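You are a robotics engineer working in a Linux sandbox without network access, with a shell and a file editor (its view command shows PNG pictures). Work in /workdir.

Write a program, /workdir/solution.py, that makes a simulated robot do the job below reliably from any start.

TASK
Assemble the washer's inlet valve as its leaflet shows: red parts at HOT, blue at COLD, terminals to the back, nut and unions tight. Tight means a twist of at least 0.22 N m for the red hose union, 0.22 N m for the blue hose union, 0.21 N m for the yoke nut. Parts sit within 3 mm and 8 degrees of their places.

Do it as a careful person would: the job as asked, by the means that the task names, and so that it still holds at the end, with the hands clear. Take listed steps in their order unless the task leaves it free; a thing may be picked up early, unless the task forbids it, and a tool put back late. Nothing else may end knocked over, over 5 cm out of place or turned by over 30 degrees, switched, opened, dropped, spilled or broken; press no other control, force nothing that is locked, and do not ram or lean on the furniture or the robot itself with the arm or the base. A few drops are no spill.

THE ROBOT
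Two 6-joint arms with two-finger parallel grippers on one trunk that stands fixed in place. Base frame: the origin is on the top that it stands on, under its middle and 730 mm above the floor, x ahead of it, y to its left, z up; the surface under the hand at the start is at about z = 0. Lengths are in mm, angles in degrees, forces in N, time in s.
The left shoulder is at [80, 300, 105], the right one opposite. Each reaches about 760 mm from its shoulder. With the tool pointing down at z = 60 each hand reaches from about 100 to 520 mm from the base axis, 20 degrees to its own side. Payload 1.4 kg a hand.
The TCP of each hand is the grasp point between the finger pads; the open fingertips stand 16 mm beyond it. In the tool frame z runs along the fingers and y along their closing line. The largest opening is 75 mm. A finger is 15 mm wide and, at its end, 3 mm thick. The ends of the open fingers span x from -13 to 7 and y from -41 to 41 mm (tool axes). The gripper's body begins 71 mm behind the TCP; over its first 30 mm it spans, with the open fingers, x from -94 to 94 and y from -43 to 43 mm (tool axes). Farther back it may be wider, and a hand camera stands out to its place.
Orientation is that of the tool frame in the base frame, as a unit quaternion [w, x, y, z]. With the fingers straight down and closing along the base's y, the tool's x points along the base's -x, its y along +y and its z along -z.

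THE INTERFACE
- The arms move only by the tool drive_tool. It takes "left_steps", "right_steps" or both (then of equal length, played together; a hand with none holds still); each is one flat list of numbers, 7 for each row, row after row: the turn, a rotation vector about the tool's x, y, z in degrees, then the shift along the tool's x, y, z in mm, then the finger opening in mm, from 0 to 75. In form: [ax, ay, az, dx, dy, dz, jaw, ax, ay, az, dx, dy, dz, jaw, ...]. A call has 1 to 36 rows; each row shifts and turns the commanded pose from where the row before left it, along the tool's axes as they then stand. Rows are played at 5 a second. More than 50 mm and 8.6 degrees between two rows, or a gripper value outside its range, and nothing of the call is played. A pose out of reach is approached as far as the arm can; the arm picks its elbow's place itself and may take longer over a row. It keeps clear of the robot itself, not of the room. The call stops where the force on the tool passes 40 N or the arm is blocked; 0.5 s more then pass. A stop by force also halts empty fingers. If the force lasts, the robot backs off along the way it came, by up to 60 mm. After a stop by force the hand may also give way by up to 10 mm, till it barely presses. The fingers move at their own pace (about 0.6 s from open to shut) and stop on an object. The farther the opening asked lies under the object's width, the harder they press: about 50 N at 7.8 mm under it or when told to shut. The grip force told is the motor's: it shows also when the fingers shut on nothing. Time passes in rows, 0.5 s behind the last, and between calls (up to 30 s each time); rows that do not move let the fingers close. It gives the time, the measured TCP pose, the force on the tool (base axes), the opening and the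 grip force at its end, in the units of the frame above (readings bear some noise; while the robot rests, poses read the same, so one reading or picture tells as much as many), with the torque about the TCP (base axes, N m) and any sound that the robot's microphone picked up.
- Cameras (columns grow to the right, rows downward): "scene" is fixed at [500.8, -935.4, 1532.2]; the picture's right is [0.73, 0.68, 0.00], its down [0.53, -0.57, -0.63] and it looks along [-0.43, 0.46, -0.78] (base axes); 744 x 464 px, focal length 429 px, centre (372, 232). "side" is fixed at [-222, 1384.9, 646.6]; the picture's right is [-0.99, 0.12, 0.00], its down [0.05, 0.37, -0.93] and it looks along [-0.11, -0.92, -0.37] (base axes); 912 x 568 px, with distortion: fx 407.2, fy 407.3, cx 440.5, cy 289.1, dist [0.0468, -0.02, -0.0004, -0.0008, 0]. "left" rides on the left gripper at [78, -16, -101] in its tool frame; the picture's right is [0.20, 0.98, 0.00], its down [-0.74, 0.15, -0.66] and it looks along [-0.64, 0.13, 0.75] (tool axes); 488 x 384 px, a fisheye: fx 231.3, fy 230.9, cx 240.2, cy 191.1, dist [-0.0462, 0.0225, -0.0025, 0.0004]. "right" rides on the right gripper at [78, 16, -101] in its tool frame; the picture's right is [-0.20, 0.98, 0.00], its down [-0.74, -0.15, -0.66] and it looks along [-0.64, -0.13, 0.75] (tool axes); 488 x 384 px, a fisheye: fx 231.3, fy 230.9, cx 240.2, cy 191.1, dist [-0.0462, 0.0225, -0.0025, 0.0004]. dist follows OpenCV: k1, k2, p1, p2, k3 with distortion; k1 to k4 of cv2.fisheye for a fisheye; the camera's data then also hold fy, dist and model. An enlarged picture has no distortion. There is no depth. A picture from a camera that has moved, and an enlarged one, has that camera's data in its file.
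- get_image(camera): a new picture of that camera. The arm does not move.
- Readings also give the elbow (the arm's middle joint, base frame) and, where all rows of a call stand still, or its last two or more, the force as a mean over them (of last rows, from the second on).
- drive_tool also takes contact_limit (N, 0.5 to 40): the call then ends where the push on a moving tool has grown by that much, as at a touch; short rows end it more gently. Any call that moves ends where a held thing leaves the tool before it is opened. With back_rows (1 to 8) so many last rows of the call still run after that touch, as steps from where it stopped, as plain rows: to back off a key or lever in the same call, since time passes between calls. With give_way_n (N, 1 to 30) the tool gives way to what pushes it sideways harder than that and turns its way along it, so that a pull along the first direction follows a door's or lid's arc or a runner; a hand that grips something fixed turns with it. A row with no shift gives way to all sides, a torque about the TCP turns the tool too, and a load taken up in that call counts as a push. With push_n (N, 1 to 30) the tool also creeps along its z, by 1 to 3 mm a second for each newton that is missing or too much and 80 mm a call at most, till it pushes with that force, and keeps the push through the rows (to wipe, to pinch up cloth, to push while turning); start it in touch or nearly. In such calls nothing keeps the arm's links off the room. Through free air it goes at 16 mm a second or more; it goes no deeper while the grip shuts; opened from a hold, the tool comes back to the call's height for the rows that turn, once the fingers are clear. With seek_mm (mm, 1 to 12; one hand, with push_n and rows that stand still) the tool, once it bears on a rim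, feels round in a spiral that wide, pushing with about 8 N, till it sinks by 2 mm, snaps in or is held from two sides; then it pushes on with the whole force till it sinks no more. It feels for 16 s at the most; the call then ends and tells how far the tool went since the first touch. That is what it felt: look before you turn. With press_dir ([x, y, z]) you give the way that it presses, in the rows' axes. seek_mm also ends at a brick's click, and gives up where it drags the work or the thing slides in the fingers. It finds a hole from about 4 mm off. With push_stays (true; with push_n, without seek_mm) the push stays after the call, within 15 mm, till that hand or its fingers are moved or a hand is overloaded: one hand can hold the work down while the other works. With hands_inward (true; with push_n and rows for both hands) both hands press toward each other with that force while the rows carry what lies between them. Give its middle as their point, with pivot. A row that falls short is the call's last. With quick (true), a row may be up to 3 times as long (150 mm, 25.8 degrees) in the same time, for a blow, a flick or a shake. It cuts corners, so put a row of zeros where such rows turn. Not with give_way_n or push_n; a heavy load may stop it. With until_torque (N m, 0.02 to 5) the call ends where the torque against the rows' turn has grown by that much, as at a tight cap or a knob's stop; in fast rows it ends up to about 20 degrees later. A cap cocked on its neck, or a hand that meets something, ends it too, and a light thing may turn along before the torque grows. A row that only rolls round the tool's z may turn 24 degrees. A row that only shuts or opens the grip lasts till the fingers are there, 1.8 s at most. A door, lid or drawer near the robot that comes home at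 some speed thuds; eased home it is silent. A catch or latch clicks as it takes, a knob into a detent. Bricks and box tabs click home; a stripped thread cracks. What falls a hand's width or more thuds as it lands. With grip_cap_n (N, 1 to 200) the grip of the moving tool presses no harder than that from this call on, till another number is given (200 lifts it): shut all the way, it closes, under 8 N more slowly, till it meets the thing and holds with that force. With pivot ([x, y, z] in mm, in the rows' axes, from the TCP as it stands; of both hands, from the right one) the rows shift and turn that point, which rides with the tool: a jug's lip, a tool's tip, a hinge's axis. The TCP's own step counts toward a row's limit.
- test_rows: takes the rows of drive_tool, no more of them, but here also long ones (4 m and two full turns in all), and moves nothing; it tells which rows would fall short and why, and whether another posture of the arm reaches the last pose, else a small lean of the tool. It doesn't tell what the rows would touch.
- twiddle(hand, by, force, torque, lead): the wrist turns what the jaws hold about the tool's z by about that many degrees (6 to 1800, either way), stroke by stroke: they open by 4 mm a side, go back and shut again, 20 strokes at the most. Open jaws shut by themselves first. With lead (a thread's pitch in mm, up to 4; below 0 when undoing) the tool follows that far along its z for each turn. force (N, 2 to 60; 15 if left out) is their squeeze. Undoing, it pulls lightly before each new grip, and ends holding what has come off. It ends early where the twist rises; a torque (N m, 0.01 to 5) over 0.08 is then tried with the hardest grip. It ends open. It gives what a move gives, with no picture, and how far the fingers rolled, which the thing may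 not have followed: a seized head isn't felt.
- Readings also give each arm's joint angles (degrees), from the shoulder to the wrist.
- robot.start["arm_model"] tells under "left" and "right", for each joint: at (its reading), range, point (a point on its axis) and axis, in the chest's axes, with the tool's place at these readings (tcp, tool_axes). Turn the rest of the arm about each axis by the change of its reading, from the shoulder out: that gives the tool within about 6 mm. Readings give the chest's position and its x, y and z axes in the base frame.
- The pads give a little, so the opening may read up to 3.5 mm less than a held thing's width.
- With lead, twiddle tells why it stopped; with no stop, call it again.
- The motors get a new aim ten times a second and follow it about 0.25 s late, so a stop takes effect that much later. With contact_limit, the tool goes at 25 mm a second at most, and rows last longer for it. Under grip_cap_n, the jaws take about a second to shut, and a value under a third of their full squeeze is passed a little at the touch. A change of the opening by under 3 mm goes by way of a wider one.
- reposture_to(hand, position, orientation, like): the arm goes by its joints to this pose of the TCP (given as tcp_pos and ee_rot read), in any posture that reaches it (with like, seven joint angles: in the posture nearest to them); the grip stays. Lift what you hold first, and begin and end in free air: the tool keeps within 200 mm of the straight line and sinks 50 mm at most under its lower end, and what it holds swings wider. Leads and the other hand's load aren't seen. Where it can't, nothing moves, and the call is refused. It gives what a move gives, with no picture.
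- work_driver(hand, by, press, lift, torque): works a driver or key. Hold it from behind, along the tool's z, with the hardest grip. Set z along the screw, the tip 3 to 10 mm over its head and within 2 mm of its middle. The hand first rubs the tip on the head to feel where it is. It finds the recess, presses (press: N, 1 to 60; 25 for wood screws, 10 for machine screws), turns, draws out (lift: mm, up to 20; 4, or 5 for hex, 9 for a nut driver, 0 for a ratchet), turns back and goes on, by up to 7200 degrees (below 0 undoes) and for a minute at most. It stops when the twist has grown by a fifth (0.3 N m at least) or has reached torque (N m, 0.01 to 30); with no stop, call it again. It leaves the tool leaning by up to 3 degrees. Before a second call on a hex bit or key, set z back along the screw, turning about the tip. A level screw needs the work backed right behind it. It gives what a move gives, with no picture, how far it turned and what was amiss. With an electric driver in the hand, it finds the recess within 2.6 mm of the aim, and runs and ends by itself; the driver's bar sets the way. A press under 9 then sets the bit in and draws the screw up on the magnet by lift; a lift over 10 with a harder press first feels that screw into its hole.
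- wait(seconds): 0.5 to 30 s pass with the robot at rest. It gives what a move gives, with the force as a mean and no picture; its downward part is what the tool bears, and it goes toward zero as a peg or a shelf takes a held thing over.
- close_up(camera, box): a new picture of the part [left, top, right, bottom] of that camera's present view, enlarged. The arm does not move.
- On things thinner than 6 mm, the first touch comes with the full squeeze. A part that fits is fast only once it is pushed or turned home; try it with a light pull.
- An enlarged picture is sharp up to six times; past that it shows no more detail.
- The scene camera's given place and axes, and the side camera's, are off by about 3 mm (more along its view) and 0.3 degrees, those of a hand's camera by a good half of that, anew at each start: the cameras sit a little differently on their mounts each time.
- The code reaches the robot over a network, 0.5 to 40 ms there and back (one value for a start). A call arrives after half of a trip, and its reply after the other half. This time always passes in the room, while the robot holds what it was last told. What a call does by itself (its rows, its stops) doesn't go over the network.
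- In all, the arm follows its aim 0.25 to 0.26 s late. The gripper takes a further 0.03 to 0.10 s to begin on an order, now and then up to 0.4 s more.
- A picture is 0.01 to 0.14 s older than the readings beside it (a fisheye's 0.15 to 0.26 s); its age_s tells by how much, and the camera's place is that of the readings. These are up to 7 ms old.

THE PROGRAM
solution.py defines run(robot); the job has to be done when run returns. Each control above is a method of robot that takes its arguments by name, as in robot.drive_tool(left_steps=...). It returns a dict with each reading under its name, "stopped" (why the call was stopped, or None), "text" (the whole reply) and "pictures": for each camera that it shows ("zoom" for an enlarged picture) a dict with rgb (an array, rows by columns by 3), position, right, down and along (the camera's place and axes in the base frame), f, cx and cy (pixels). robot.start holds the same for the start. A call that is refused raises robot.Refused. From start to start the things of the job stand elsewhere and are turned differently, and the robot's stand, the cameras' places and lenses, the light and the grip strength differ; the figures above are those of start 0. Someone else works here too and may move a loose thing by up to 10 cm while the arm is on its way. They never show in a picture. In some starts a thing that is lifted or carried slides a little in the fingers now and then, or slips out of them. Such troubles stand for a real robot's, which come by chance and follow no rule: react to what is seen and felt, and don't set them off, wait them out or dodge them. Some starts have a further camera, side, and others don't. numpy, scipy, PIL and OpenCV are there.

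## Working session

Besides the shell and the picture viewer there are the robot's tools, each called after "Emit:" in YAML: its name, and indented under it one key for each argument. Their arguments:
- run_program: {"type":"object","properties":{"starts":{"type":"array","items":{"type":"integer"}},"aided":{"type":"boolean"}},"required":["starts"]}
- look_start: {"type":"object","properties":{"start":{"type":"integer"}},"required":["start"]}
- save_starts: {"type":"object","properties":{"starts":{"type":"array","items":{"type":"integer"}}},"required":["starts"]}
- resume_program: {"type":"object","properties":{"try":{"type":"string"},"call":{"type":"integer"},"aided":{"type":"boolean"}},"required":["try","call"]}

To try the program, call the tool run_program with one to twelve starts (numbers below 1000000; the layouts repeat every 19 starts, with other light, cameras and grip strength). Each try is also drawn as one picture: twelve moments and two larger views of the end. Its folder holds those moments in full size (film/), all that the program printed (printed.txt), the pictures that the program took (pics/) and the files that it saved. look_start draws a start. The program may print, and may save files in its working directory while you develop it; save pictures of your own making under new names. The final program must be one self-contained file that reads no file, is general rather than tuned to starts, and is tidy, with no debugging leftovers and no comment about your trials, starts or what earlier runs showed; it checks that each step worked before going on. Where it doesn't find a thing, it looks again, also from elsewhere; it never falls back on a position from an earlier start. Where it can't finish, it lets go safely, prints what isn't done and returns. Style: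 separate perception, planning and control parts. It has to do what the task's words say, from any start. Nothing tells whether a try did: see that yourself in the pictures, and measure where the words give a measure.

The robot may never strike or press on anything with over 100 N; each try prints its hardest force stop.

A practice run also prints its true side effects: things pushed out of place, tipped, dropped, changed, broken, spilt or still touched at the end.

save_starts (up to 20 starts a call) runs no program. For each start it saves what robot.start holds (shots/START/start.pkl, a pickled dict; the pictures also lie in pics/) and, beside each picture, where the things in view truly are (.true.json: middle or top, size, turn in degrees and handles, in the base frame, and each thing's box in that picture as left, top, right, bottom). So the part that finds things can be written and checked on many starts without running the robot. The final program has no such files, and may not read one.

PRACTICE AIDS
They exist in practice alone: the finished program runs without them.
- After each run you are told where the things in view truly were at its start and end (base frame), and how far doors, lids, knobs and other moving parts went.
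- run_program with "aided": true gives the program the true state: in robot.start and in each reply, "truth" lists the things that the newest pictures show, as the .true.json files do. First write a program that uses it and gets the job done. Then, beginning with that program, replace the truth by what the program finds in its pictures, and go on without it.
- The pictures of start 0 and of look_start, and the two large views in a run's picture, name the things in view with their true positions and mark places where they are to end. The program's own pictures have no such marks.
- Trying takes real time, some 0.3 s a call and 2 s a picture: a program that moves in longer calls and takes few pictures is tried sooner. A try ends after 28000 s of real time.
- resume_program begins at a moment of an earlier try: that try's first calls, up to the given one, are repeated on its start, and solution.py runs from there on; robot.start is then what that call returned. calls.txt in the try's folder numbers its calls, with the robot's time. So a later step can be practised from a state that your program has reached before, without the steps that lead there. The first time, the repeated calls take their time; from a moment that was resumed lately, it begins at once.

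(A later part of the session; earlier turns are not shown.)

```bash
cd /workdir && cat src/e_* src/f_* src/g_*
```

```text
# =============================================================================
# Perception: views, and fitting a shape to the edges in them
# =============================================================================

class Lens:
    """Projects between a camera's own frame and its pixels."""

    def __init__(self, f, centre, k=None):
        self.f, self.centre, self.k, self.fisheye = np.array(f), np.array(centre), k, k is not None

    @classmethod
    def of(cls, picture):
        f, centre = [picture['f'], picture.get('fy', picture['f'])], np.array([picture['cx'], picture['cy']])
        return cls(f, centre - 0.5, picture['dist']) if picture.get('model') == 'fisheye' else cls(f, centre - 0.2)

    def _bent(self, theta):
        return theta * np.polyval(np.r_[self.k[::-1], 1.0], theta ** 2)

    def project(self, points):
        xy, z = points[..., :2], points[..., 2:]
        if not self.fisheye:
            return self.centre + self.f * xy / np.maximum(z, 1e-3)
        return self.centre + self.f * unit(xy) * self._bent(np.arctan2(norm(xy)[..., None], z))

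    def rays(self, pixels):
        xy = (np.asarray(pixels, float) - self.centre) / self.f
        if not self.fisheye:
            return unit(np.concatenate([xy, np.ones_like(xy[..., :1])], -1))
        theta = r = norm(xy)[..., None]
        for _ in range(8):
            theta = theta + r - self._bent(theta)
        return np.concatenate([unit(xy) * np.sin(theta), np.cos(theta)], -1)


def lab_colours(rgb):
    return cv2.cvtColor(rgb.astype(np.float32) / 255, cv2.COLOR_RGB2Lab)


def colour_gradients(lab, blur):
    """The x and y gradients of lightness and of the two colour channels."""
    smooth = np.dstack([cv2.GaussianBlur(lab[..., 0], (0, 0), blur),
                        cv2.GaussianBlur(lab[..., 1:], (0, 0), max(blur, 1.2))])
    return [cv2.Sobel(smooth, cv2.CV_32F, dx, 1 - dx, scale=0.125) for dx in (1, 0)]


def clarity(gradient):
    """How clear an edge is, from 0 to 1."""
    return gradient ** 2 / (gradient ** 2 + 1)


class View:
    """A picture, where its camera stood, and the (shape, pose) pairs that may block its sight."""

    def __init__(self, rgb, lens, camera, blockers, valid):
        self.rgb, self.lens, self.camera, self.blockers = rgb, lens, camera, blockers
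        self.valid = cv2.erode(np.uint8(valid), np.ones((5, 5)), borderValue=0)
        self._gradients = {}

    @classmethod
    def whole(cls, picture, camera, blockers):
        """The view of a fisheye picture; its corners are dark."""
        lens, (rows, columns) = Lens.of(picture), np.indices(picture['rgb'].shape[:2])
        return cls(picture['rgb'], lens, camera, blockers, np.hypot(columns - lens.centre[0], rows - lens.centre[1]) < 236)

    @classmethod
    def enlarged(cls, picture, camera, blockers):
        """The view of an enlarged picture, as if the camera had been turned towards its middle."""
        return cls(picture['rgb'], Lens.of(picture), camera, blockers, np.ones(picture['rgb'].shape[:2])).straightened()

    def straightened(self):
        height, width = self.valid.shape
        pixels = np.float32([[0, 0], [width, 0], [width, height], [0, height]])
        corners = self.lens.rays(pixels)
        R = swing(UP, unit(corners.sum(0)))
        flat = Lens([1, 1], [0, 0]).project(corners @ R)
        f = np.sqrt(height * width / cv2.contourArea(np.float32(flat)))
        lens, size = Lens([f, f], -f * flat.min(0)), np.int32(f * np.ptp(flat, axis=0))
        warp = cv2.getPerspectiveTransform(pixels, np.float32(lens.project(corners @ R)))
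        rgb = cv2.warpPerspective(self.rgb, warp, size, flags=cv2.INTER_CUBIC, borderMode=cv2.BORDER_REPLICATE)
        return View(rgb, lens, self.camera @ pose(R=R), self.blockers, cv2.warpPerspective(self.valid, warp, size))

    @property
    def eye(self):
        return self.camera[:3, 3]

    def behind(self, blockers):
        view = copy(self)
        view.blockers = self.blockers + blockers
        return view

    def project(self, points):
        return self.lens.project(apply(inverse(self.camera), points))

    def rays(self, pixels):
        return rotate(self.camera, self.lens.rays(pixels))

    def on_level(self, pixels, z):
        rays = self.rays(pixels)
        return self.eye + rays * (z - self.eye[2]) / np.minimum(rays[..., 2:], -1e-3)

    def scale(self, point):
        """Pixels per mm at a point."""
        return self.lens.f[0] / norm(point - self.eye)

    def shows(self, points):
        pixels = np.clip(np.round(self.project(points)), 0, np.array(self.valid.shape[::-1]) - 1).astype(int)
        seen = (self.valid[pixels[:, 1], pixels[:, 0]] > 0) & ((points - self.eye) @ self.camera[:3, 2] > 10)
        for shape, T in self.blockers:
            back = inverse(T)
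            seen[seen] = ~shape.hides(apply(back, self.eye), apply(back, points[seen]))
        return seen

    def outline(self, shape, T, spacing):
        """The visible edges of a shape: points, their pixels, normals there, and lengths in pixels."""
        points, tangents, lengths = shape.edges(apply(inverse(T), self.eye), spacing)
        points, tangents = apply(T, points), rotate(T, tangents)
        seen = self.shows(points)
        pixels = self.project(points[seen])
        along = (self.project(points[seen] + 0.01 * tangents[seen]) - pixels) / 0.01
        return points[seen], pixels, unit(along) @ [[0, 1], [-1, 0]], norm(along) * lengths[seen]

    def edges_across(self, pixels, normals, reach):
        """Along each normal: where edges lie, and how clear each is, from 0 to 1."""
        blur = 0.7 if reach < 5 else 1.2
        if blur not in self._gradients:
            self._gradients[blur] = colour_gradients(lab_colours(self.rgb), blur)
        step = np.clip(reach / 10, 0.25, 1.0)
        offsets = np.arange(-2 * reach, 2 * reach + step, step)
        x, y = np.float32(pixels.T[..., None] + offsets * normals.T[..., None])
        gx, gy = (cv2.remap(g, x, y, cv2.INTER_CUBIC) for g in self._gradients[blur])
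        nx, ny = np.float32(normals.T[..., None, None])
        across = norm(gx * nx + gy * ny) * cv2.remap(self.valid, x, y, cv2.INTER_NEAREST)
        strength = np.maximum(across - norm(gy * nx - gx * ny), 0)[:, 1:-1]
        before, here, after = across[:, :-2], across[:, 1:-1], across[:, 2:]
        peak = (here > before) & (here >= after)
        places = offsets[1:-1] + peak * step * (before - after) / np.minimum(2 * (before + after - 2 * here), -1e-6)
        return places, peak * clarity(strength)


class EdgeSearch:
    """The edges of one view that lie near a shape's outline, and how a step of the shape moves that."""

    def __init__(self, view, shape, T, reach):
        scale = view.scale(apply(T, shape.middle))
        self.reach = np.clip(reach * scale, 2.0, 24.0)
        self.points, pixels, normals, lengths = view.outline(shape, T, max(8 / scale, shape.radius / 40))
        self.weights = np.minimum(lengths / 8, 1)
        moved = view.project(self.points[:, None] + 0.01 * np.eye(3)) - pixels[:, None]
        slopes = np.sum(moved * normals[:, None], 2) / 0.01
        self.jacobian = np.c_[slopes, np.radians(np.cross(self.points - T[:3, 3], slopes))]
        if len(pixels):
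            self.places, self.clarity = view.edges_across(pixels, normals, self.reach)

    def pull(self, step, narrowing):
        """Where the edges draw each outline point after a step, how firmly, and how well it lies on one."""
        spread = max(self.reach * narrowing, 0.6)
        shares = self.clarity * np.exp(-0.5 * ((self.places - (self.jacobian @ step)[:, None]) / spread) ** 2)
        total = shares.sum(1)
        firmness = self.weights * total / (total + 0.15) / spread ** 2
        return (shares * self.places).sum(1) / (total + 1e-9), firmness, shares.max(1)


class Fit:
    """The pose at which a shape best lies on the edges in some views.

    doubt is the covariance of the guess; reaches tell how far edges are sought, pass by pass.
    score is the share of the outline that lies on edges; information is the inverse covariance.
    """

    def __init__(self, shape, guess, views, doubt, reaches=(2.0, 1.0, 0.5, 0.3), start=None):
        self.pose, self.score = guess if start is None else start, 0.0
        self.information = prior = np.linalg.inv(doubt)
        for reach in reaches:
            searches = [EdgeSearch(view, shape, self.pose, reach) for view in views]
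            searches = [search for search in searches if search.weights.sum() > 3]
            if not searches:
                self.score = 0.0
                return
            J, step = np.vstack([search.jacobian for search in searches]), np.zeros(6)
            held_back = prior @ difference(guess, self.pose)
            for narrowing in np.geomspace(1, 0.25, 7):
                targets, firmness, matches = np.hstack([search.pull(step, narrowing) for search in searches])
                self.information = (J.T * firmness) @ J + prior
                step = np.linalg.solve(self.information, (J.T * firmness) @ targets + held_back)
            self.pose = nudged(self.pose, step)
            self.score = np.average(matches, weights=np.hstack([search.weights for search in searches]))


def doubt(shift, angle, axes=np.eye(3)):
    """The covariance of a pose from its standard deviations along and about some axes."""
    basis = np.kron(np.eye(2), axes[:3, :3])
    return basis @ np.diag(np.r_[np.broadcast_to(shift, 3), np.broadcast_to(angle, 3)] ** 2.0) @ basis.T


# =============================================================================
# Perception: finding things
# =============================================================================

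def camera_mount(picture, read_tool, opening):
    """The camera's pose in the tool frame, set right by where it sees the fingers."""
    axes = Rotation.from_matrix(np.column_stack([picture[key] for key in ('right', 'down', 'along')])).as_matrix()
    told = inverse(read_tool) @ pose(picture['position'], axes)
    fit = Fit(fingers(opening), np.eye(4), [View.whole(picture, told, [])], doubt(3, 0.1), (2.5, 1.5, 1, 0.7))
    return inverse(fit.pose) @ told if fit.score > 0.3 else told


CONVINCING = 0.54

# Each paint as the logarithms of its red and of its blue over its green.
PAINTS = {'wood': (0.24, -0.33), 'grey': (0.03, -0.03), 'yellow': (0.2, -0.66), 'orange': (0.62, -0.54),
          'red': (0.85, -0.2), 'blue': (-0.3, 0.4)}


class Clues:
    """A view's edges by direction, and its paints, on a grid of cells; known outlines are left out."""

    CELL, RIM, DIRECTIONS = 0.7, 95, np.arange(0, 180, 15)

    def __init__(self, view, point, known=()):
        self.view, self.cell = view, self.CELL * view.scale(point)
        rgb, valid = (cv2.resize(image, None, fx=1 / self.cell, fy=1 / self.cell, interpolation=cv2.INTER_AREA)
                      for image in (view.rgb, view.valid))
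        gx, gy = colour_gradients(lab_colours(rgb), 0.7)
        across = np.float32([norm(gx * cos(a) + gy * sin(a)) for a in self.DIRECTIONS])
        self.size, counted = np.array(valid.shape[::-1]), np.array([valid] * len(across))
        for shape, T in known:
            _, pixels, normals, _ = view.outline(shape, T, 1.5)
            for cell, direction in zip(self.cells(pixels).tolist(), self.directions(normals)):
                for k in range(direction - 2, direction + 3):
                    cv2.circle(counted[k % len(counted)], cell, 5, 0, -1)
        self.edges = clarity(np.maximum(across - 1.5 * np.roll(across, 6, 0), 0)) * counted
        logs, brightness = np.log(cv2.GaussianBlur(rgb, (0, 0), 0.7) + 6.0), rgb.max(-1)
        nearest = norm((logs[..., ::2] - logs[..., 1:2])[:, :, None] - list(PAINTS.values())).argmin(-1)
        self.paints = {name: nearest == k for k, name in enumerate(PAINTS)}
        grey, dark = self.paints['grey'], brightness < 0.6 * np.percentile(brightness, 75)
        self.paints.update(black=dark, grey=grey & (brightness > 0.4 * np.percentile(brightness, 75)), steel=grey & (brightness > 40))
        layers = [*enumerate(self.edges - 0.25 * counted), *((name, (mask - 0.7) * valid) for name, mask in self.paints.items())]
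        self.layers = {key: np.pad(np.float32(layer), self.RIM) for key, layer in layers}

    def cells(self, pixels):
        return np.clip((pixels + 0.5) / self.cell, 0, self.size - 1).astype(int)

    def directions(self, normals):
        return np.round(heading(normals) / 15).astype(int) % len(self.DIRECTIONS)

    def patches(self, shape, T):
        """Cells, paints and areas of a shape's visible skin. Steel mirrors its surroundings unless it faces up."""
        points, normals, paints = shape.skin
        eye = apply(inverse(T), self.view.eye)
        facing = np.sum(normals * unit(eye - points), 1)
        seen = (facing > 0.3) & ((paints != 'steel') | (rotate(T, normals)[:, 2] > 0.8))
        seen[seen] = ~shape.hides(eye, points[seen]) & self.view.shows(apply(T, points[seen]))
        return self.cells(self.view.project(apply(T, points[seen]))), paints[seen], facing[seen] * PATCH ** 2

    def likeness(self, kind, T):
        """The share of a part's main paint that shows where it should."""
        cells, paints, areas = self.patches(kind.shape, T)
        areas = areas * (paints == kind.paint)
        return self.paints[kind.paint][cells[:, 1], cells[:, 0]] @ areas / max(areas.sum(), 1)

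    def painted_area(self, paint, point, radius):
        (x, y), (rows, columns) = self.cells(self.view.project(point)), np.indices(self.size[::-1])
        return self.paints[paint][np.hypot(columns - x, rows - y) < radius / self.CELL].sum() * self.CELL ** 2

    def slide(self, shape, T, reach):
        """The evidence for a shape at its best place on the same level within reach, and its pose there."""
        view, reach = self.view, min(int(reach / self.CELL), self.RIM)
        _, pixels, normals, lengths = view.outline(shape, T, 2.5)
        cells, paints, areas = self.patches(shape, T)
        total = np.zeros((2 * reach + 1, 2 * reach + 1), np.float32)
        for (x, y), key, weight in zip(np.vstack([self.cells(pixels), cells]) + self.RIM, [*self.directions(normals), *paints],
                                       np.float32(np.r_[lengths / self.cell * self.CELL, 0.1 * areas])):
            total += weight * self.layers[key][y - reach:y + reach + 1, x - reach:x + reach + 1]
        middle, (row, column) = apply(T, shape.middle), np.unravel_index(total.argmax(), total.shape)
        place = view.on_level(view.project(middle) + self.cell * np.array([column - reach, row - reach]), middle[2])
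        return total.max(), shifted(T, place - middle)

    def busy_pixels(self):
        """Pixels round which edges run in more than one direction, the busiest first."""
        sums = np.array([cv2.GaussianBlur(np.maximum(layer - 0.3, 0), (0, 0), 5 / self.CELL) for layer in np.float32(self.edges)])
        busy = sums.sum(0) - np.abs(np.tensordot(np.exp(2j * np.radians(self.DIRECTIONS)), sums, 1))
        rows, columns = np.nonzero((busy > 0.22) & (busy == cv2.dilate(busy, np.ones((21, 21)))))
        return (np.c_[columns, rows][np.argsort(-busy[rows, columns])] + 0.5) * self.cell - 0.5


def best_fit(shape, guess, views, covariance, enough, reaches=(2, 1, 0.5, 0.3)):
    """A fit from the guess; unless that scores enough, also from the likeliest poses within the doubt."""
    best = Fit(shape, guess, views, covariance, reaches)
    reach, scatter = 3 * np.sqrt(np.diag(covariance)[:3].max()), RANDOM.multivariate_normal(np.zeros(6), covariance, 30)
    for view in views:
        if best.score < enough:
            clues = Clues(view, apply(guess, shape.middle))
            slid = [clues.slide(shape, T, reach) for T in [guess, *nudged(guess, scatter)]]
            for _, start in slid[:1] + sorted(slid[1:], key=lambda found: -found[0])[:4]:
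                fit = Fit(shape, guess, views, covariance, reaches, start)
                best = fit if fit.score > best.score + 0.02 else best
    return best


def unexplained(view, point, bench):
    """Points round which a view shows more than the fixtures would, the most striking first."""
    pixels = Clues(view, point, [(VALVE, bench.valve), (BOARD, bench.board), (RESTS, bench.board)]).busy_pixels()
    pixels = pixels[view.behind([(LEAFLET, bench.board), (STAND, np.eye(4))]).shows(view.on_level(pixels, 0))]
    high, low = view.on_level(pixels, VALVE_TOP + 8), view.on_level(pixels, BOARD_TOP + 10)
    return np.where((bench.ground.height(high) >= VALVE_TOP)[:, None], high, low)


def attitudes(kind, tilts):
    """Poses of a part that cover all its looks at some tilts, each with its lowest point at height 0."""
    spins = np.arange(0, kind.period, min(15, 400 / kind.shape.radius) if kind.period > 15 else 15)
    poses = pose(R=np.array([turn('z', a) @ turn('x', tilt) @ turn('z', b) for tilt in tilts
                             for a in np.linspace(0, 360, int(sin(tilt) * 20) + 1, endpoint=False)
                             for b in (range(0, kind.period, 90) if tilt == 90 else spins - a)]))
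    return raised(poses, -apply(poses, kind.shape.vertices)[..., 2].min(1))


def supported(kind, T, level, ground):
    """Whether there is ground at this level under a part's lowest points."""
    vertices = apply(T, kind.shape.vertices)
    foot = vertices[vertices[:, 2] < vertices[:, 2].min() + 1]
    return level in ground.heights_near(foot.mean(0), 3 + 0.7 * norm(foot - foot.mean(0)).max())


def guesses(clues, kind, point, ground, standing):
    """The likeliest poses of a part near a point: standing, or else lying or leaning on a ledge."""
    view, shape, found = clues.view, kind.shape, []
    reach = 8 + 0.9 * shape.radius
    levels = ground.heights_near(point, reach + 15) & {0, BOARD_TOP, REST_TOP, VALVE_TOP}
    for level in levels:
        leans = [lean for lean in (20, 42) if level < max(levels) and sin(lean) * shape.radius < 20]
        tilts = [0] if standing else [*kind.rests[1:], *leans]
        for T in raised(attitudes(kind, tilts), level) if tilts else []:
            middle = apply(T, shape.middle)
            evidence, T = clues.slide(shape, shifted(T, view.on_level(view.project(point), middle[2]) - middle), reach)
            if supported(kind, T, level, ground):
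                found.append((evidence, T))
    return [T for _, T in sorted(found, key=lambda guess: -guess[0])[:4]]


def recognise(view, point, kinds, bench, known, expected=None, leeway=10):
    """The part that best accounts for what a view shows near a point, beside the known shapes; or None.

    A part that is expected there is known by its outline alone, all others by their paint too.
    """
    clues = Clues(view.behind(known), point, known + [(VALVE, bench.valve), (BOARD, bench.board)])
    kinds = [kind for kind in kinds
             if clues.painted_area(kind.paint, point, kind.shape.radius + 10) > 0.15 * kind.shape.radius ** 2]

    def appraise(kind, guess, by_outline):
        shape, level = kind.shape, tilt(guess) < 3
        fit = Fit(shape, guess, [clues.view], doubt((3, 3, 1), (0.3, 0.3, 8) if level else 4), (2, 1, 0.6, 0.4))
        evidence, trust = clues.slide(shape, fit.pose, 0)[0], fit.score - (0 if level else 0.12)
        clear = fit.score > 0.4 and evidence > (2 if level else 25) + 0.05 * shape.radius ** 2
        alike = by_outline and trust > CONVINCING or clues.likeness(kind, fit.pose) > np.clip(1 - fit.score, 0.35, 0.55)
        there = norm(view.project(apply(fit.pose, kind.cloud)) - view.project(point)).min() < leeway * view.scale(point)
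        return [(evidence * trust, Thing(kind, fit.pose, trust))] if clear and alike and there else []

    found, best = [], None
    for guess in [expected.pose, clues.slide(expected.kind.shape, expected.pose, 8)[1]] if expected else []:
        found += appraise(expected.kind, guess, True)
    for standing in (True, False):
        for kind in kinds:
            for guess in guesses(clues, kind, point, bench.ground, standing):
                found += appraise(kind, guess, False)
        best = max(found, key=lambda merit_and_thing: merit_and_thing[0], default=(0, None))[1]
        if best and best.trust > CONVINCING:
            break
    return best


def blobs(mask, least):
    stats, middles = cv2.connectedComponentsWithStats(np.uint8(mask))[2:]
    return middles[1:][stats[1:, cv2.CC_STAT_AREA] >= least]


def find_valve(view):
    """Fits the valve wherever a red and a blue patch lie as far apart as the rings of its inlets."""
    r, g, b = np.moveaxis(cv2.GaussianBlur(view.rgb, (0, 0), 0.8) + 1.0, 2, 0)
    reds = view.on_level(blobs((r > 2.0 * g) & (r > 45), 15), VALVE_TOP)
    blues = view.on_level(blobs((b > 1.7 * r) & (b > 45), 15), VALVE_TOP)
    best = None
    for red in reds:
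        for blue in blues[np.abs(norm(blues - red) - 2 * INLET_Y) < 25]:
            guess = pose((red + blue) / 2, turn('z', heading(red - blue) - 90)) @ pose([-INLET_X, 0, 0])
            fit = best_fit(VALVE, guess, [view], doubt((12, 12, 8), 4), 0.7, (6, 3, 1.5, 1))
            best = fit if best is None or fit.score > best.score else best
    return best if best is not None and best.score > 0.5 else None


# =============================================================================
# Perception: where the arms truly are, learnt from their sightings of the valve
# =============================================================================

class Calibration:
    """The stand may lean; each arm has joint offsets, joint flex under its weight, and an offset of the tool."""

    USUAL = np.r_[np.zeros(6), 0, 0, 0, 0.5, 1.2, 0, -0.7, 0, 0, 0, 0, 0]
    SPREAD = np.r_[1, 1, 1.5, 2.5, 2.5, 2, 0.01, 0.1, 0.15, 0.5, 0.7, 0.01, 0.7, 0.7, 0.7, 0.3, 0.3, 0.3]

    def __init__(self):
        self.errors = {side: self.USUAL for side in SIDES.values()}
        self.stand, self.valve, self.sightings = np.eye(4), None, []

    def tool(self, side, q):
        """The tool's true pose at these joint readings."""
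        errors = self.errors[side]
        return self.stand @ forward(side, q + errors[:6] + errors[6:12] * weight_torques(q)) @ nudged(np.eye(4), errors[12:])

    def readings(self, side, tool):
        """The joint readings at which the tool truly has this pose."""
        errors = self.errors[side]
        q = joints(side, inverse(self.stand) @ tool @ inverse(nudged(np.eye(4), errors[12:]))) - errors[:6]
        return q - errors[6:12] * weight_torques(q - errors[6:12] * weight_torques(q))

    def learn(self, side, q, fit):
        """Takes in a fit of the valve that was made with the present errors at these joint readings."""
        covariance = 2 * np.linalg.inv(fit.information) + doubt(0.35, 0.12)
        weight = np.linalg.cholesky(np.linalg.inv(covariance)).T
        self.sightings.append((side, q, inverse(self.tool(side, q)) @ fit.pose, weight))
        sides, qs, seen, weights = map(np.array, zip(*self.sightings))

        def adopt(x):
            self.valve = pose([x[0], x[1], VALVE_TOP], turn('z', x[2]))
            self.stand = pose([0, 0, x[3]], rotation(np.r_[x[4:6], 0]))
            self.errors = dict(zip(SIDES.values(), x[6:].reshape(2, -1)))

        def residuals(x):
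            adopt(x)
            out = [x[2:6] / [20, 3, 1, 1]]
            for side, errors in self.errors.items():
                mine = sides == side
                out.append((errors - self.USUAL) / self.SPREAD)
                if mine.any():
                    off = difference(self.tool(side, qs[mine]) @ seen[mine], self.valve)
                    off = (weights[mine] @ off[..., None])[..., 0]
                    out.append((off / (1 + (norm(off)[:, None] / 5) ** 2) ** 0.25).ravel())
            return np.concatenate(out)

        valve = fit.pose if self.valve is None else self.valve
        guess = np.concatenate([valve[:2, 3], [heading(valve[:3, 0]), self.stand[2, 3]],
                                rotation_vector(self.stand[:3, :3])[:2], *self.errors.values()])
        adopt(least_squares(residuals, guess, method='lm', ftol=1e-4, x_scale=1.0).x)
```

```bash
cd /workdir && cat src/h_* src/i_* src/j_*
```

```text
# =============================================================================
# Planning: free space
# =============================================================================

TALLEST_LOOSE = 62.0


@lru_cache(maxsize=None)
def hand_clouds(side, opening):
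    """Points on the fingers, and on the rest of the hand with its camera."""
    tips = fingers(opening)
    near, far = tips.cloud(2.5), tips.cloud(6)
    return (np.vstack([tips.vertices, near[near[:, 2] > 2], far]),
            np.vstack([PALM.vertices, PALM.cloud(12), CAMERAS[side].vertices, CAMERAS[side].cloud(10)]))


def hand_clearance(relief, side, tools, opening, headroom=np.inf):
    tips, body = hand_clouds(side, round(opening))
    return np.minimum(relief.clearance(tools, tips, headroom), 1.5 * relief.clearance(tools, body) - 4)


def between(a, b, count):
    return a + np.linspace(0, 1, count + 1)[1:, None] * (b - a)


def plan_route(arm, goal, relief):
    """Joint readings to pass through on the way to a goal, over all loose parts but no higher than needed; or None."""
    best, least = None, np.inf
    ends = np.array([arm.q, goal])
    tools = arm.tool_at(ends)
    load = np.vstack([fingers(arm.jaw).vertices, arm.load_cloud()])
    lowest = apply(tools, load)[..., 2].min(1)
    for height in (0, *(TALLEST_LOOSE + np.array([8, 25, 45, 70, 100, 140]))):
        lifts = np.maximum(height - lowest, 0)
        above = within_limits(arm.readings_for(raised(tools, lifts)))
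        stops = [ends[0], *above[lifts > 1], ends[1]]
        path = arm.tool_at(np.vstack([between(a, b, int(np.abs(b - a).max() / 1.5) + 3) for a, b in zip(stops, stops[1:])]))
        room = np.minimum(hand_clearance(relief, arm.side, path, arm.jaw), relief.clearance(path, load))
        under_way = norm(path[:, None, :2, 3] - tools[:, :2, 3]).min(1) > 20
        room[under_way & ((room < 3) | (apply(path, load)[..., 2].min(1) < TALLEST_LOOSE))] = -1
        cost = norm(np.diff(path[:, :3, 3], axis=0)) @ (1 + np.maximum(18 - room[1:], 0) ** 2 / 10)
        if room.min() >= min(room[0], 0) and room[under_way].min(initial=0) >= 0 and cost < least:
            best, least = stops[1:], cost
    return best


def lookouts(arm, point, distances, rolls, leans, cants=(0,)):
    """Tool poses whose camera has a point in the free part of its picture."""
    distance, roll, lean, cant = grid(distances, rolls, leans, cants)
    R = hand_axes(heading(point - arm_base(arm.side)) + roll, lean, cant)
    sight = arm.mount[:3, 3] + np.outer(distance, unit([-0.33, 0.1 * arm.side, 0.94]))
    return pose(point - rotate(R, sight), R)


def usable(arm, tools, relief, margin=12):
    """Which tool poses are within reach and clear of everything."""
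    good = (joint_room(arm.readings_for(tools)) > 3) & (tools[:, 2, 3] > TALLEST_LOOSE + 35)
    if good.any():
        good[good] = hand_clearance(relief, arm.side, tools[good], arm.jaw) >= margin
    return good


def watch_post(arm, valve, relief):
    """A tool pose from which an arm sees the seats from its own side and leaves the valve to the other."""
    distance, bearing, rise, yaw, lean, cant = grid([300, 340, 380, 420], [50, 60], [30, 38], range(-10, 60, 10),
                                                    [0, 15, 30], [-20, 0, 20])
    eyes = apply(valve, distance[:, None] * np.c_[-cos(bearing) * cos(rise), arm.side * sin(bearing) * cos(rise), sin(rise)])
    R = hand_axes(heading(valve[:3, 0]) - arm.side * yaw, lean, cant)
    tools = pose(eyes - rotate(R, arm.mount[:3, 3]), R)
    seats = apply(valve, np.column_stack(grid([-55, 55], [-70, 0, 70], [0, 70])))
    hand = apply(inverse(valve) @ tools, np.vstack([PALM.vertices, fingers(arm.jaw).vertices]))
    apart = (arm.side * hand[..., 1]).min(1)
    good = usable(arm, tools, relief, 18) & arm.sees(tools, seats).all(1) & (apart > 175)
    cost = distance - 0.5 * np.minimum(apart, 220) + 0.3 * np.abs(cant) - bearing + rise
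    return tools[np.argmin(np.where(good, cost, np.inf))] if good.any() else None


def hover(arm, tool):
    """A tool pose over another one with the fingers over all loose parts, as far as the arm reaches."""
    lowest = apply(tool, fingers(WIDE_OPEN).vertices)[:, 2].min()
    return arm.tool_at(within_limits(arm.readings_for(backed_off(tool, max(TALLEST_LOOSE + 8 - lowest, 35)))))


def varied(arm, tools, count):
    """So many of the tool poses, as unlike each other in posture as can be, in the order of a short tour."""
    q = arm.readings_for(tools)
    chosen = [np.argmin(norm(q - arm.q))]
    while len(chosen) < min(count, len(q)):
        chosen.append(np.argmax(norm(q[:, None] - q[chosen]).min(1)))
    tour = [chosen.pop(0)]
    while chosen:
        tour.append(chosen.pop(np.argmin(norm(q[chosen] - q[tour[-1]]))))
    return tools[tour]


def search_points(bench, margin):
    """Points on and round the board at which parts may lie within reach."""
    x, y = grid(np.arange(-205 - margin, 126 + margin, 20.0), np.arange(-380 - margin, 381 + margin, 20.0))
    points = apply(bench.board, np.c_[x, y, np.zeros(len(x))])
    points[:, 2] = bench.ground.height(points) + 10.0
    reach = np.min([norm(points - arm_base(side)) for side in SIDES.values()], 0)
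    return points[(points[:, 0] > 90) & (points[:, 2] < VALVE_TOP + 15) & (reach > 75) & (reach < 610)]


def in_plain_view(eyes, points):
    """Which points are near enough to each eye, and seen steeply enough."""
    rays = eyes[..., None, :] - points
    return (norm(rays) < 430) & (angle_between(rays, UP) < 42)


def plan_look(arm, points, worth, relief, blockers):
    """The tool pose from which the camera sees the greatest worth of points, and that worth."""
    bearing, out, height, lean, roll = grid(range(-60, 46, 15), [120, 200, 280, 360, 440], [130, 190, 250],
                                            [-10, 10, 30], [-80, -40, 0, 40, 80])
    bearing, out, roll = (bearing + RANDOM.uniform(-7, 7)) * arm.side, out + RANDOM.uniform(-30, 30), roll + RANDOM.uniform(-20, 20)
    tools = pose(arm_base(arm.side) + np.c_[out * cos(bearing), out * sin(bearing), height],
                 turn('z', bearing) @ turn('y', -lean) @ turn('z', roll) @ DOWN)
    tools = tools[(np.abs(tools[:, 1, 3]) < 520) & (tools[:, 0, 3] > 130)]
    tools = tools[usable(arm, tools, relief, 18)]
    eyes, q = (tools @ arm.mount)[:, :3, 3], arm.readings_for(tools)
    seen = in_plain_view(eyes, points)
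    ease = np.exp(-np.abs(q - arm.q).max(1) / 400)
    rough = np.argsort(-(seen @ worth) * ease)[:150]
    seen = seen[rough] & arm.sees(tools[rough], points)
    best, most = None, 0.0
    for k in np.argsort(-(seen @ worth) * ease[rough])[:12]:
        i = rough[k]
        view = View.whole(arm.first_picture, tools[i] @ arm.mount, blockers + [(links(arm.side, q[i]), np.eye(4))])
        gain = worth[seen[k]] @ view.shows(points[seen[k]]) * ease[i]
        if gain > most:
            best, most = tools[i], gain
    return best, most


# =============================================================================
# Planning: which arm takes a part how, and where to
# =============================================================================

JAW_PLAY, STROKE_PLAY = 7.0, 18.0
SPINS = np.arange(0, 360, 15)

# grip: the tool's pose in the part's frame; goal: the part's seat if final, else a pose on the board;
# stroke: how far a threaded part can be turned from there in one go.
Transfer = namedtuple('Transfer', 'arm hold grip goal final stroke', defaults=(0,))


def backed_off(tools, distance):
    """Tool poses drawn up along the planes of their finger pads."""
    closing = tools[..., :3, 1]
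    return shifted(tools, distance * unit(UP - closing * closing[..., 2:]))


def efforts(arm, kind, tools, relief, lift, play=JAW_PLAY):
    """How awkward it is to hold a part at these tool poses, one row for each grip, and to rise from there."""
    lean = 180 - tilt(tools)
    good = (lean < 48) & (np.abs(tools[..., 2, 1]) < sin(30))
    room, clearance = np.zeros(good.shape), np.zeros(good.shape)
    room[good] = joint_room(arm.readings_for(np.array([tools[good], backed_off(tools[good], lift)]))).min(0)
    for hold in set(kind.holds):
        chosen = (room > 2) & np.array([other is hold for other in kind.holds])[:, None]
        if chosen.any():
            clearance[chosen] = hand_clearance(relief, arm.side, tools[chosen], hold.width + play, headroom=-0.5)
    with np.errstate(divide='ignore'):
        return 20 / np.maximum(room - 2, 0) + 6 / np.maximum(clearance - 0.5, 0) + (lean / 20) ** 2


def seating(arm, step, seat, relief):
    """For each grip: the least effort at the seat, the part's spin there, and the stroke for a thread."""
    kind, lift = step.kind, step.entry - step.drop + 10
    spins = SPINS if step.twist else SPINS[SPINS % kind.period == 0]
    tools = raised(seat, step.drop) @ spin(spins) @ kind.grips[:, None]
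    costs = efforts(arm, kind, tools, relief, lift, STROKE_PLAY if step.twist else JAW_PLAY)
    if not step.twist:
        return costs.min(1), spins[costs.argmin(1)], np.zeros(len(costs))
    strokes = np.array([60, 120, 180])
    costs = np.hstack([np.max([np.roll(costs, k, 1) for k in range(stroke // 15 + 1)], 0) + 720 / stroke for stroke in strokes])
    best = costs.argmin(1)
    return costs.min(1) - 6, spins[best % len(spins)], strokes[best // len(spins)]


def free_spots(bench, relief, count):
    """Poses on bare board that both arms reach, with the most room around them."""
    x, y = grid(np.arange(-190, 0, 6.0), np.arange(-260, 261, 6.0))
    points = apply(bench.board, np.c_[x, y, np.full(len(x), BOARD_TOP - VALVE_TOP)])
    bare = np.uint8(relief.levels[0] == BOARD_TOP)
    room = cv2.distanceTransform(bare, cv2.DIST_L2, 3)[relief.cells(points)]
    reach = np.max([norm(points - arm_base(side)) for side in SIDES.values()], 0)
    merit, spots = np.minimum(room, 45) - 0.1 * np.maximum(reach - 400, 0), []
    for _ in range(count):
        spots.append(points[np.argmax(merit)])
        merit[norm(points - spots[-1]) < 50] = -np.inf
    return pose(np.array(spots))


def set_downs(kind, grips):
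    """For each grip, the most upright pose in which the hand can put a part on a level, and its tilt."""
    lean = arctan(grips[:, 2, 0], -grips[:, 2, 2])
    tipped = np.sign(lean) * np.maximum(np.abs(lean) - 35, 0)
    poses = pose(R=rotation(grips[:, :3, 1] * -tipped[:, None]))
    return raised(poses, -apply(poses, kind.shape.vertices)[..., 2].min(1)), np.abs(tipped)


def plan_transfer(arms, bench, part, step, relief, mishaps, favourite):
    """The easiest way to a part's seat, or else to a spot on the board from which there is one.

    The favourite arm is preferred, and after each mishap other grips are.
    """
    kind, seat = part.kind, bench.seat(step)
    alike = SPINS[SPINS % kind.period == 0]
    picks = {arm: efforts(arm, kind, part.pose @ spin(alike) @ kind.grips[:, None], relief, 40) for arm in arms}
    seatings = {arm: seating(arm, step, seat, relief) for arm in arms}
    options = []

    def offer(arm, costs, goals, final):
        whim = np.random.default_rng([mishaps, arms.index(arm)]).random(len(costs))
        costs = costs + picks[arm].min(1) + 2 * mishaps * whim - 5 * (arm is favourite)
        i = np.argmin(costs)
        picked = spin(alike[picks[arm][i].argmin()])
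        options.append((costs[i], Transfer(arm, kind.holds[i], picked @ kind.grips[i], goals[i] @ inverse(picked),
                                           final, seatings[arm][2][i])))

    for arm in arms:
        offer(arm, seatings[arm][0], seat @ spin(seatings[arm][1]), True)
    if min(cost + 5 * (transfer.arm is favourite) for cost, transfer in options) > 10:
        poses, tipped = set_downs(kind, kind.grips)
        toppling = 4 + (tipped / kind.tipping) ** 2 * 30 + 20 * (tipped > 0.8 * kind.tipping)
        toppling[tipped > max(tilt(part.pose) - 30, 0)] = np.inf
        for spot in free_spots(bench, relief, 2):
            stands = spot @ spin(SPINS)
            onward = np.min([efforts(arm, kind, stands @ kind.grips[:, None], relief, 40) + seatings[arm][0][:, None]
                             for arm in arms], (0, 1))
            onward = np.tile(onward.reshape(len(alike), -1).min(0), len(alike))
            for arm in arms:
                costs = efforts(arm, kind, stands @ (poses @ kind.grips)[:, None], relief, 20) + onward
                offer(arm, costs.min(1) + toppling, stands[costs.argmin(1)] @ poses, False)
    cost, transfer = min(options, key=lambda option: option[0])
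    return transfer if np.isfinite(cost) else None


def plan_set_down(arm, bench, relief):
    """A tool pose that puts the part in the hand on bare board, or None."""
    grip = inverse(arm.load_pose)
    tools = (free_spots(bench, relief, 3)[:, None] @ spin(SPINS) @ set_downs(arm.load.kind, grip[None])[0] @ grip).reshape(-1, 4, 4)
    good = joint_room(arm.readings_for(np.array([tools, raised(tools, 20)]))).min(0) > 2
    good &= hand_clearance(relief, arm.side, tools, arm.opening + JAW_PLAY, headroom=-2) >= 2
    return tools[np.argmin(np.where(good, norm(arm.readings_for(tools) - arm.q), np.inf))] if good.any() else None


def roomy_opening(arm, tool, width, relief):
    """The widest of some openings round a part that leaves the fingers clear of its neighbours."""
    for play in (28, 20, 13):
        if hand_clearance(relief, arm.side, tool[None], width + play + 6, headroom=-0.5)[0] > 0:
            return width + play
    return width + JAW_PLAY


# =============================================================================
# Control: one arm with its gripper and camera
# =============================================================================

class Trouble(Exception):
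    """Something did not come off."""


class Arm:
    """Its tool poses are true ones: read poses set right by the calibration and by a local correction."""

    def __init__(self, robot, name, calibration):
        self.robot, self.name, self.side, self.calibration = robot, name, SIDES[name], calibration
        self.reading, self.jaw, self.correction = robot.start, WIDE_OPEN, np.eye(4)
        self.load, self.load_pose, self.load_width = None, None, 0.0
        self.first_picture = robot.start['pictures'][name]
        self.lens = Lens.of(self.first_picture)
        self.mount = camera_mount(self.first_picture, self.read_pose, self.opening)

    def read(self, what):
        return np.asarray(self.reading[f'{self.name}_{what}'], float)

    @property
    def read_pose(self):
        return pose(self.read('tcp_pos'), Rotation.from_quat(np.roll(self.read('ee_rot'), -1)).as_matrix())

    @property
    def q(self):
        return joints(self.side, self.read_pose)

    @property
    def tool(self):
        return self.tool_at(self.q)

    @property
    def opening(self):
        return float(self.read('gripper_width'))

    def twist_about(self, axis):
        """The torque on the tool about an upright axis, in N m."""
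        lever = (self.tool - axis)[:3, 3] / 1000
        return (self.read('ft_torque') + np.cross(lever, self.read('contact_force')))[2]

    def tool_at(self, q):
        return self.correction @ self.calibration.tool(self.side, q)

    def readings_for(self, tool):
        return self.calibration.readings(self.side, inverse(self.correction) @ tool)

    def load_cloud(self):
        """Points on the part in the hand, in the tool frame."""
        return np.zeros((0, 3)) if self.load is None else apply(self.load_pose, self.load.kind.cloud)

    def hand(self):
        return [(fingers(self.opening, margin=0.5), self.tool), (PALM, self.tool)]

    def body(self):
        return self.hand() + [(CAMERAS[self.side], self.tool), (links(self.side, self.q), np.eye(4))]

    def sees(self, tools, points):
        """For each tool pose, which points are well inside the picture and clear of the fingers."""
        view = View.whole(self.first_picture, self.mount, [(fingers(self.jaw, margin=2), np.eye(4)), (PALM, np.eye(4))])
        view.valid = cv2.erode(view.valid, np.ones((25, 25)), borderValue=0)
        return view.shows(apply(inverse(tools), points).reshape(-1, 3)).reshape(len(tools), -1)

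    def close_up(self, point, width):
        """An enlarged view that spans about this many mm around a point."""
        camera = self.tool @ self.mount
        local = apply(inverse(camera), point)
        half = np.clip(self.lens.f[0] * np.arctan(width / 2 / norm(local)), 41, 150)
        aside = self.lens.project(local) - self.lens.centre
        middle = self.lens.centre + unit(aside) * min(norm(aside), 265 - 1.2 * half)
        middle = np.clip(middle, half, np.array(self.first_picture['rgb'].shape[1::-1]) - half)
        reply = self.robot.close_up(camera=self.name, box=[int(v) for v in (*(middle - half), *(middle + half))])
        return View.enlarged(reply['pictures']['zoom'], camera, self.hand())

    def play(self, path, **options):
        """Plays one row for each set of joint readings in the path. Tells what stopped it, if anything."""
        poses = forward(self.side, np.vstack([self.q, path]))
        steps = inverse(poses[:-1]) @ poses[1:]
        rows = np.c_[rotation_vector(steps[:, :3, :3]), steps[:, :3, 3], np.full(len(steps), self.jaw)].round(4)
        for first in range(0, len(rows), 36):
            steps = {f'{self.name}_steps': rows[first:first + 36].ravel().tolist()}
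            self.reading = self.robot.drive_tool(**steps, **options)
            if self.load:
                self.load.pose = self.tool @ self.load_pose
                if self.opening < self.load_width - 6:
                    self.load = None
                    raise Trouble('it slipped out of the fingers')
            if self.reading['stopped']:
                return self.reading['stopped']
        return None

    def rows_along(self, way, stride, sweep=8.0):
        """Joint readings along way(shares), no more than stride mm and sweep degrees apart."""
        poses = forward(self.side, way(np.linspace(0, 1, 33)))
        steps = difference(poses[1:], poses[:-1])
        count = int(32 * max(norm(steps[:, :3]).max() / stride, norm(steps[:, 3:]).max() / sweep)) + 1
        return way(np.linspace(0, 1, count + 1)[1:])

    def travel(self, stops):
        path, here = [], self.q
        for stop in stops:
            path += [*self.rows_along(lambda shares: here + np.outer(shares, stop - here), 45), stop]
            here = stop
        return self.play(path)

    def follow(self, tools_at, stride, sweep=8.0, rest=1, **options):
        """Moves the tool along the poses tools_at(shares), and rests for some rows."""
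        path = self.rows_along(lambda shares: self.readings_for(tools_at(shares)), stride, sweep)
        if joint_room(path).min() < min(joint_room(self.q), 0) - 0.5:
            raise Trouble('a move is out of reach')
        return self.play([*path] + [path[-1]] * rest, **options)

    def line(self, goal, stride=20, **options):
        """Moves the tool straight to a pose."""
        start = self.tool
        step = difference(goal, start)
        return self.follow(lambda shares: nudged(start, np.outer(shares, step)), stride, **options)

    def swivel(self, axis, degrees, lift=0.0, **options):
        """Turns the tool about an upright axis; the lift comes early on."""
        start = inverse(axis) @ self.tool
        return self.follow(lambda shares: raised(axis @ spin(degrees * shares) @ start, lift * np.minimum(5 * shares, 1)),
                           20, **options)

    def settle(self, goal, within, tries=4, **options):
        """Repeats a short move until the readings show the tool close to a pose."""
        for _ in range(tries):
            off = difference(goal, self.tool)
            if norm(off[:3] * [1, 1, 0.6]) < within and norm(off[3:]) < 1.2:
                return
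            self.line(goal, **options)

    def pushing(self, force):
        """The options that make a move press straight down."""
        lower = inverse(self.read_pose) @ forward(self.side, self.readings_for(raised(self.tool, -10)))
        return {'push_n': force, 'press_dir': unit(lower[:3, 3]).tolist()}

    def press(self, force, **options):
        self.play([self.q] * 5, **self.pushing(force), **options)

    def rise(self, height):
        """Draws the tool up between its finger pads' planes, as far as the arm reaches."""
        start = self.tool
        path = self.rows_along(lambda shares: within_limits(self.readings_for(backed_off(start, height * shares[:, None]))), 15)
        return self.play([*path, path[-1]])

    def squeeze(self, force):
        self.jaw = 0.0
        self.play([self.q] * 2, grip_cap_n=force)

    def take(self, part, load_pose):
        self.load, self.load_pose, self.load_width = part, load_pose, self.opening

    def let_go(self, opening):
        self.jaw, self.load = min(opening, WIDE_OPEN), None
        self.play([self.q], grip_cap_n=200)


class Station:
    """The two arms at the bench, and their moves through free space."""

    PARKED = np.array([25.0, -20, 105, 70, 0, 0])

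    def __init__(self, robot):
        self.calibration, self.bench, self.watcher = Calibration(), None, None
        self.arms = [Arm(robot, name, self.calibration) for name in SIDES]

    def other(self, arm):
        return self.arms[arm is self.arms[0]]

    def relief(self, arm):
        """All that an arm and its load have to keep clear of."""
        shapes = self.bench.shapes(without=arm.load) if self.bench else [(STAND, np.eye(4))]
        return Relief(shapes + self.other(arm).body())

    def go(self, arm, tool):
        if self.watcher is arm:
            self.watcher = None
        goal = arm.readings_for(tool)
        stops = plan_route(arm, goal, self.relief(arm)) if joint_room(goal) > -1 else None
        if stops is None:
            raise Trouble('there is no clear way')
        stopped = arm.travel(stops)
        if stopped:
            raise Trouble(stopped)

    def park(self, arm):
        q = self.PARKED * [arm.side, 1, 1, 1, 1, 1]
        if norm(arm.q - q) > 8:
            self.go(arm, arm.tool_at(q))

    def post(self, arm):
        """Takes an arm to where it watches the other's work at the valve."""
        if self.watcher is not arm:
            arm.jaw, arm.correction = 10.0, np.eye(4)
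            tool = watch_post(arm, self.bench.valve, Relief(self.bench.fixtures()))
            if tool is None:
                raise Trouble('there is no place to watch the valve from')
            if norm(difference(tool, arm.tool)) > 10:
                self.go(arm, tool)
```

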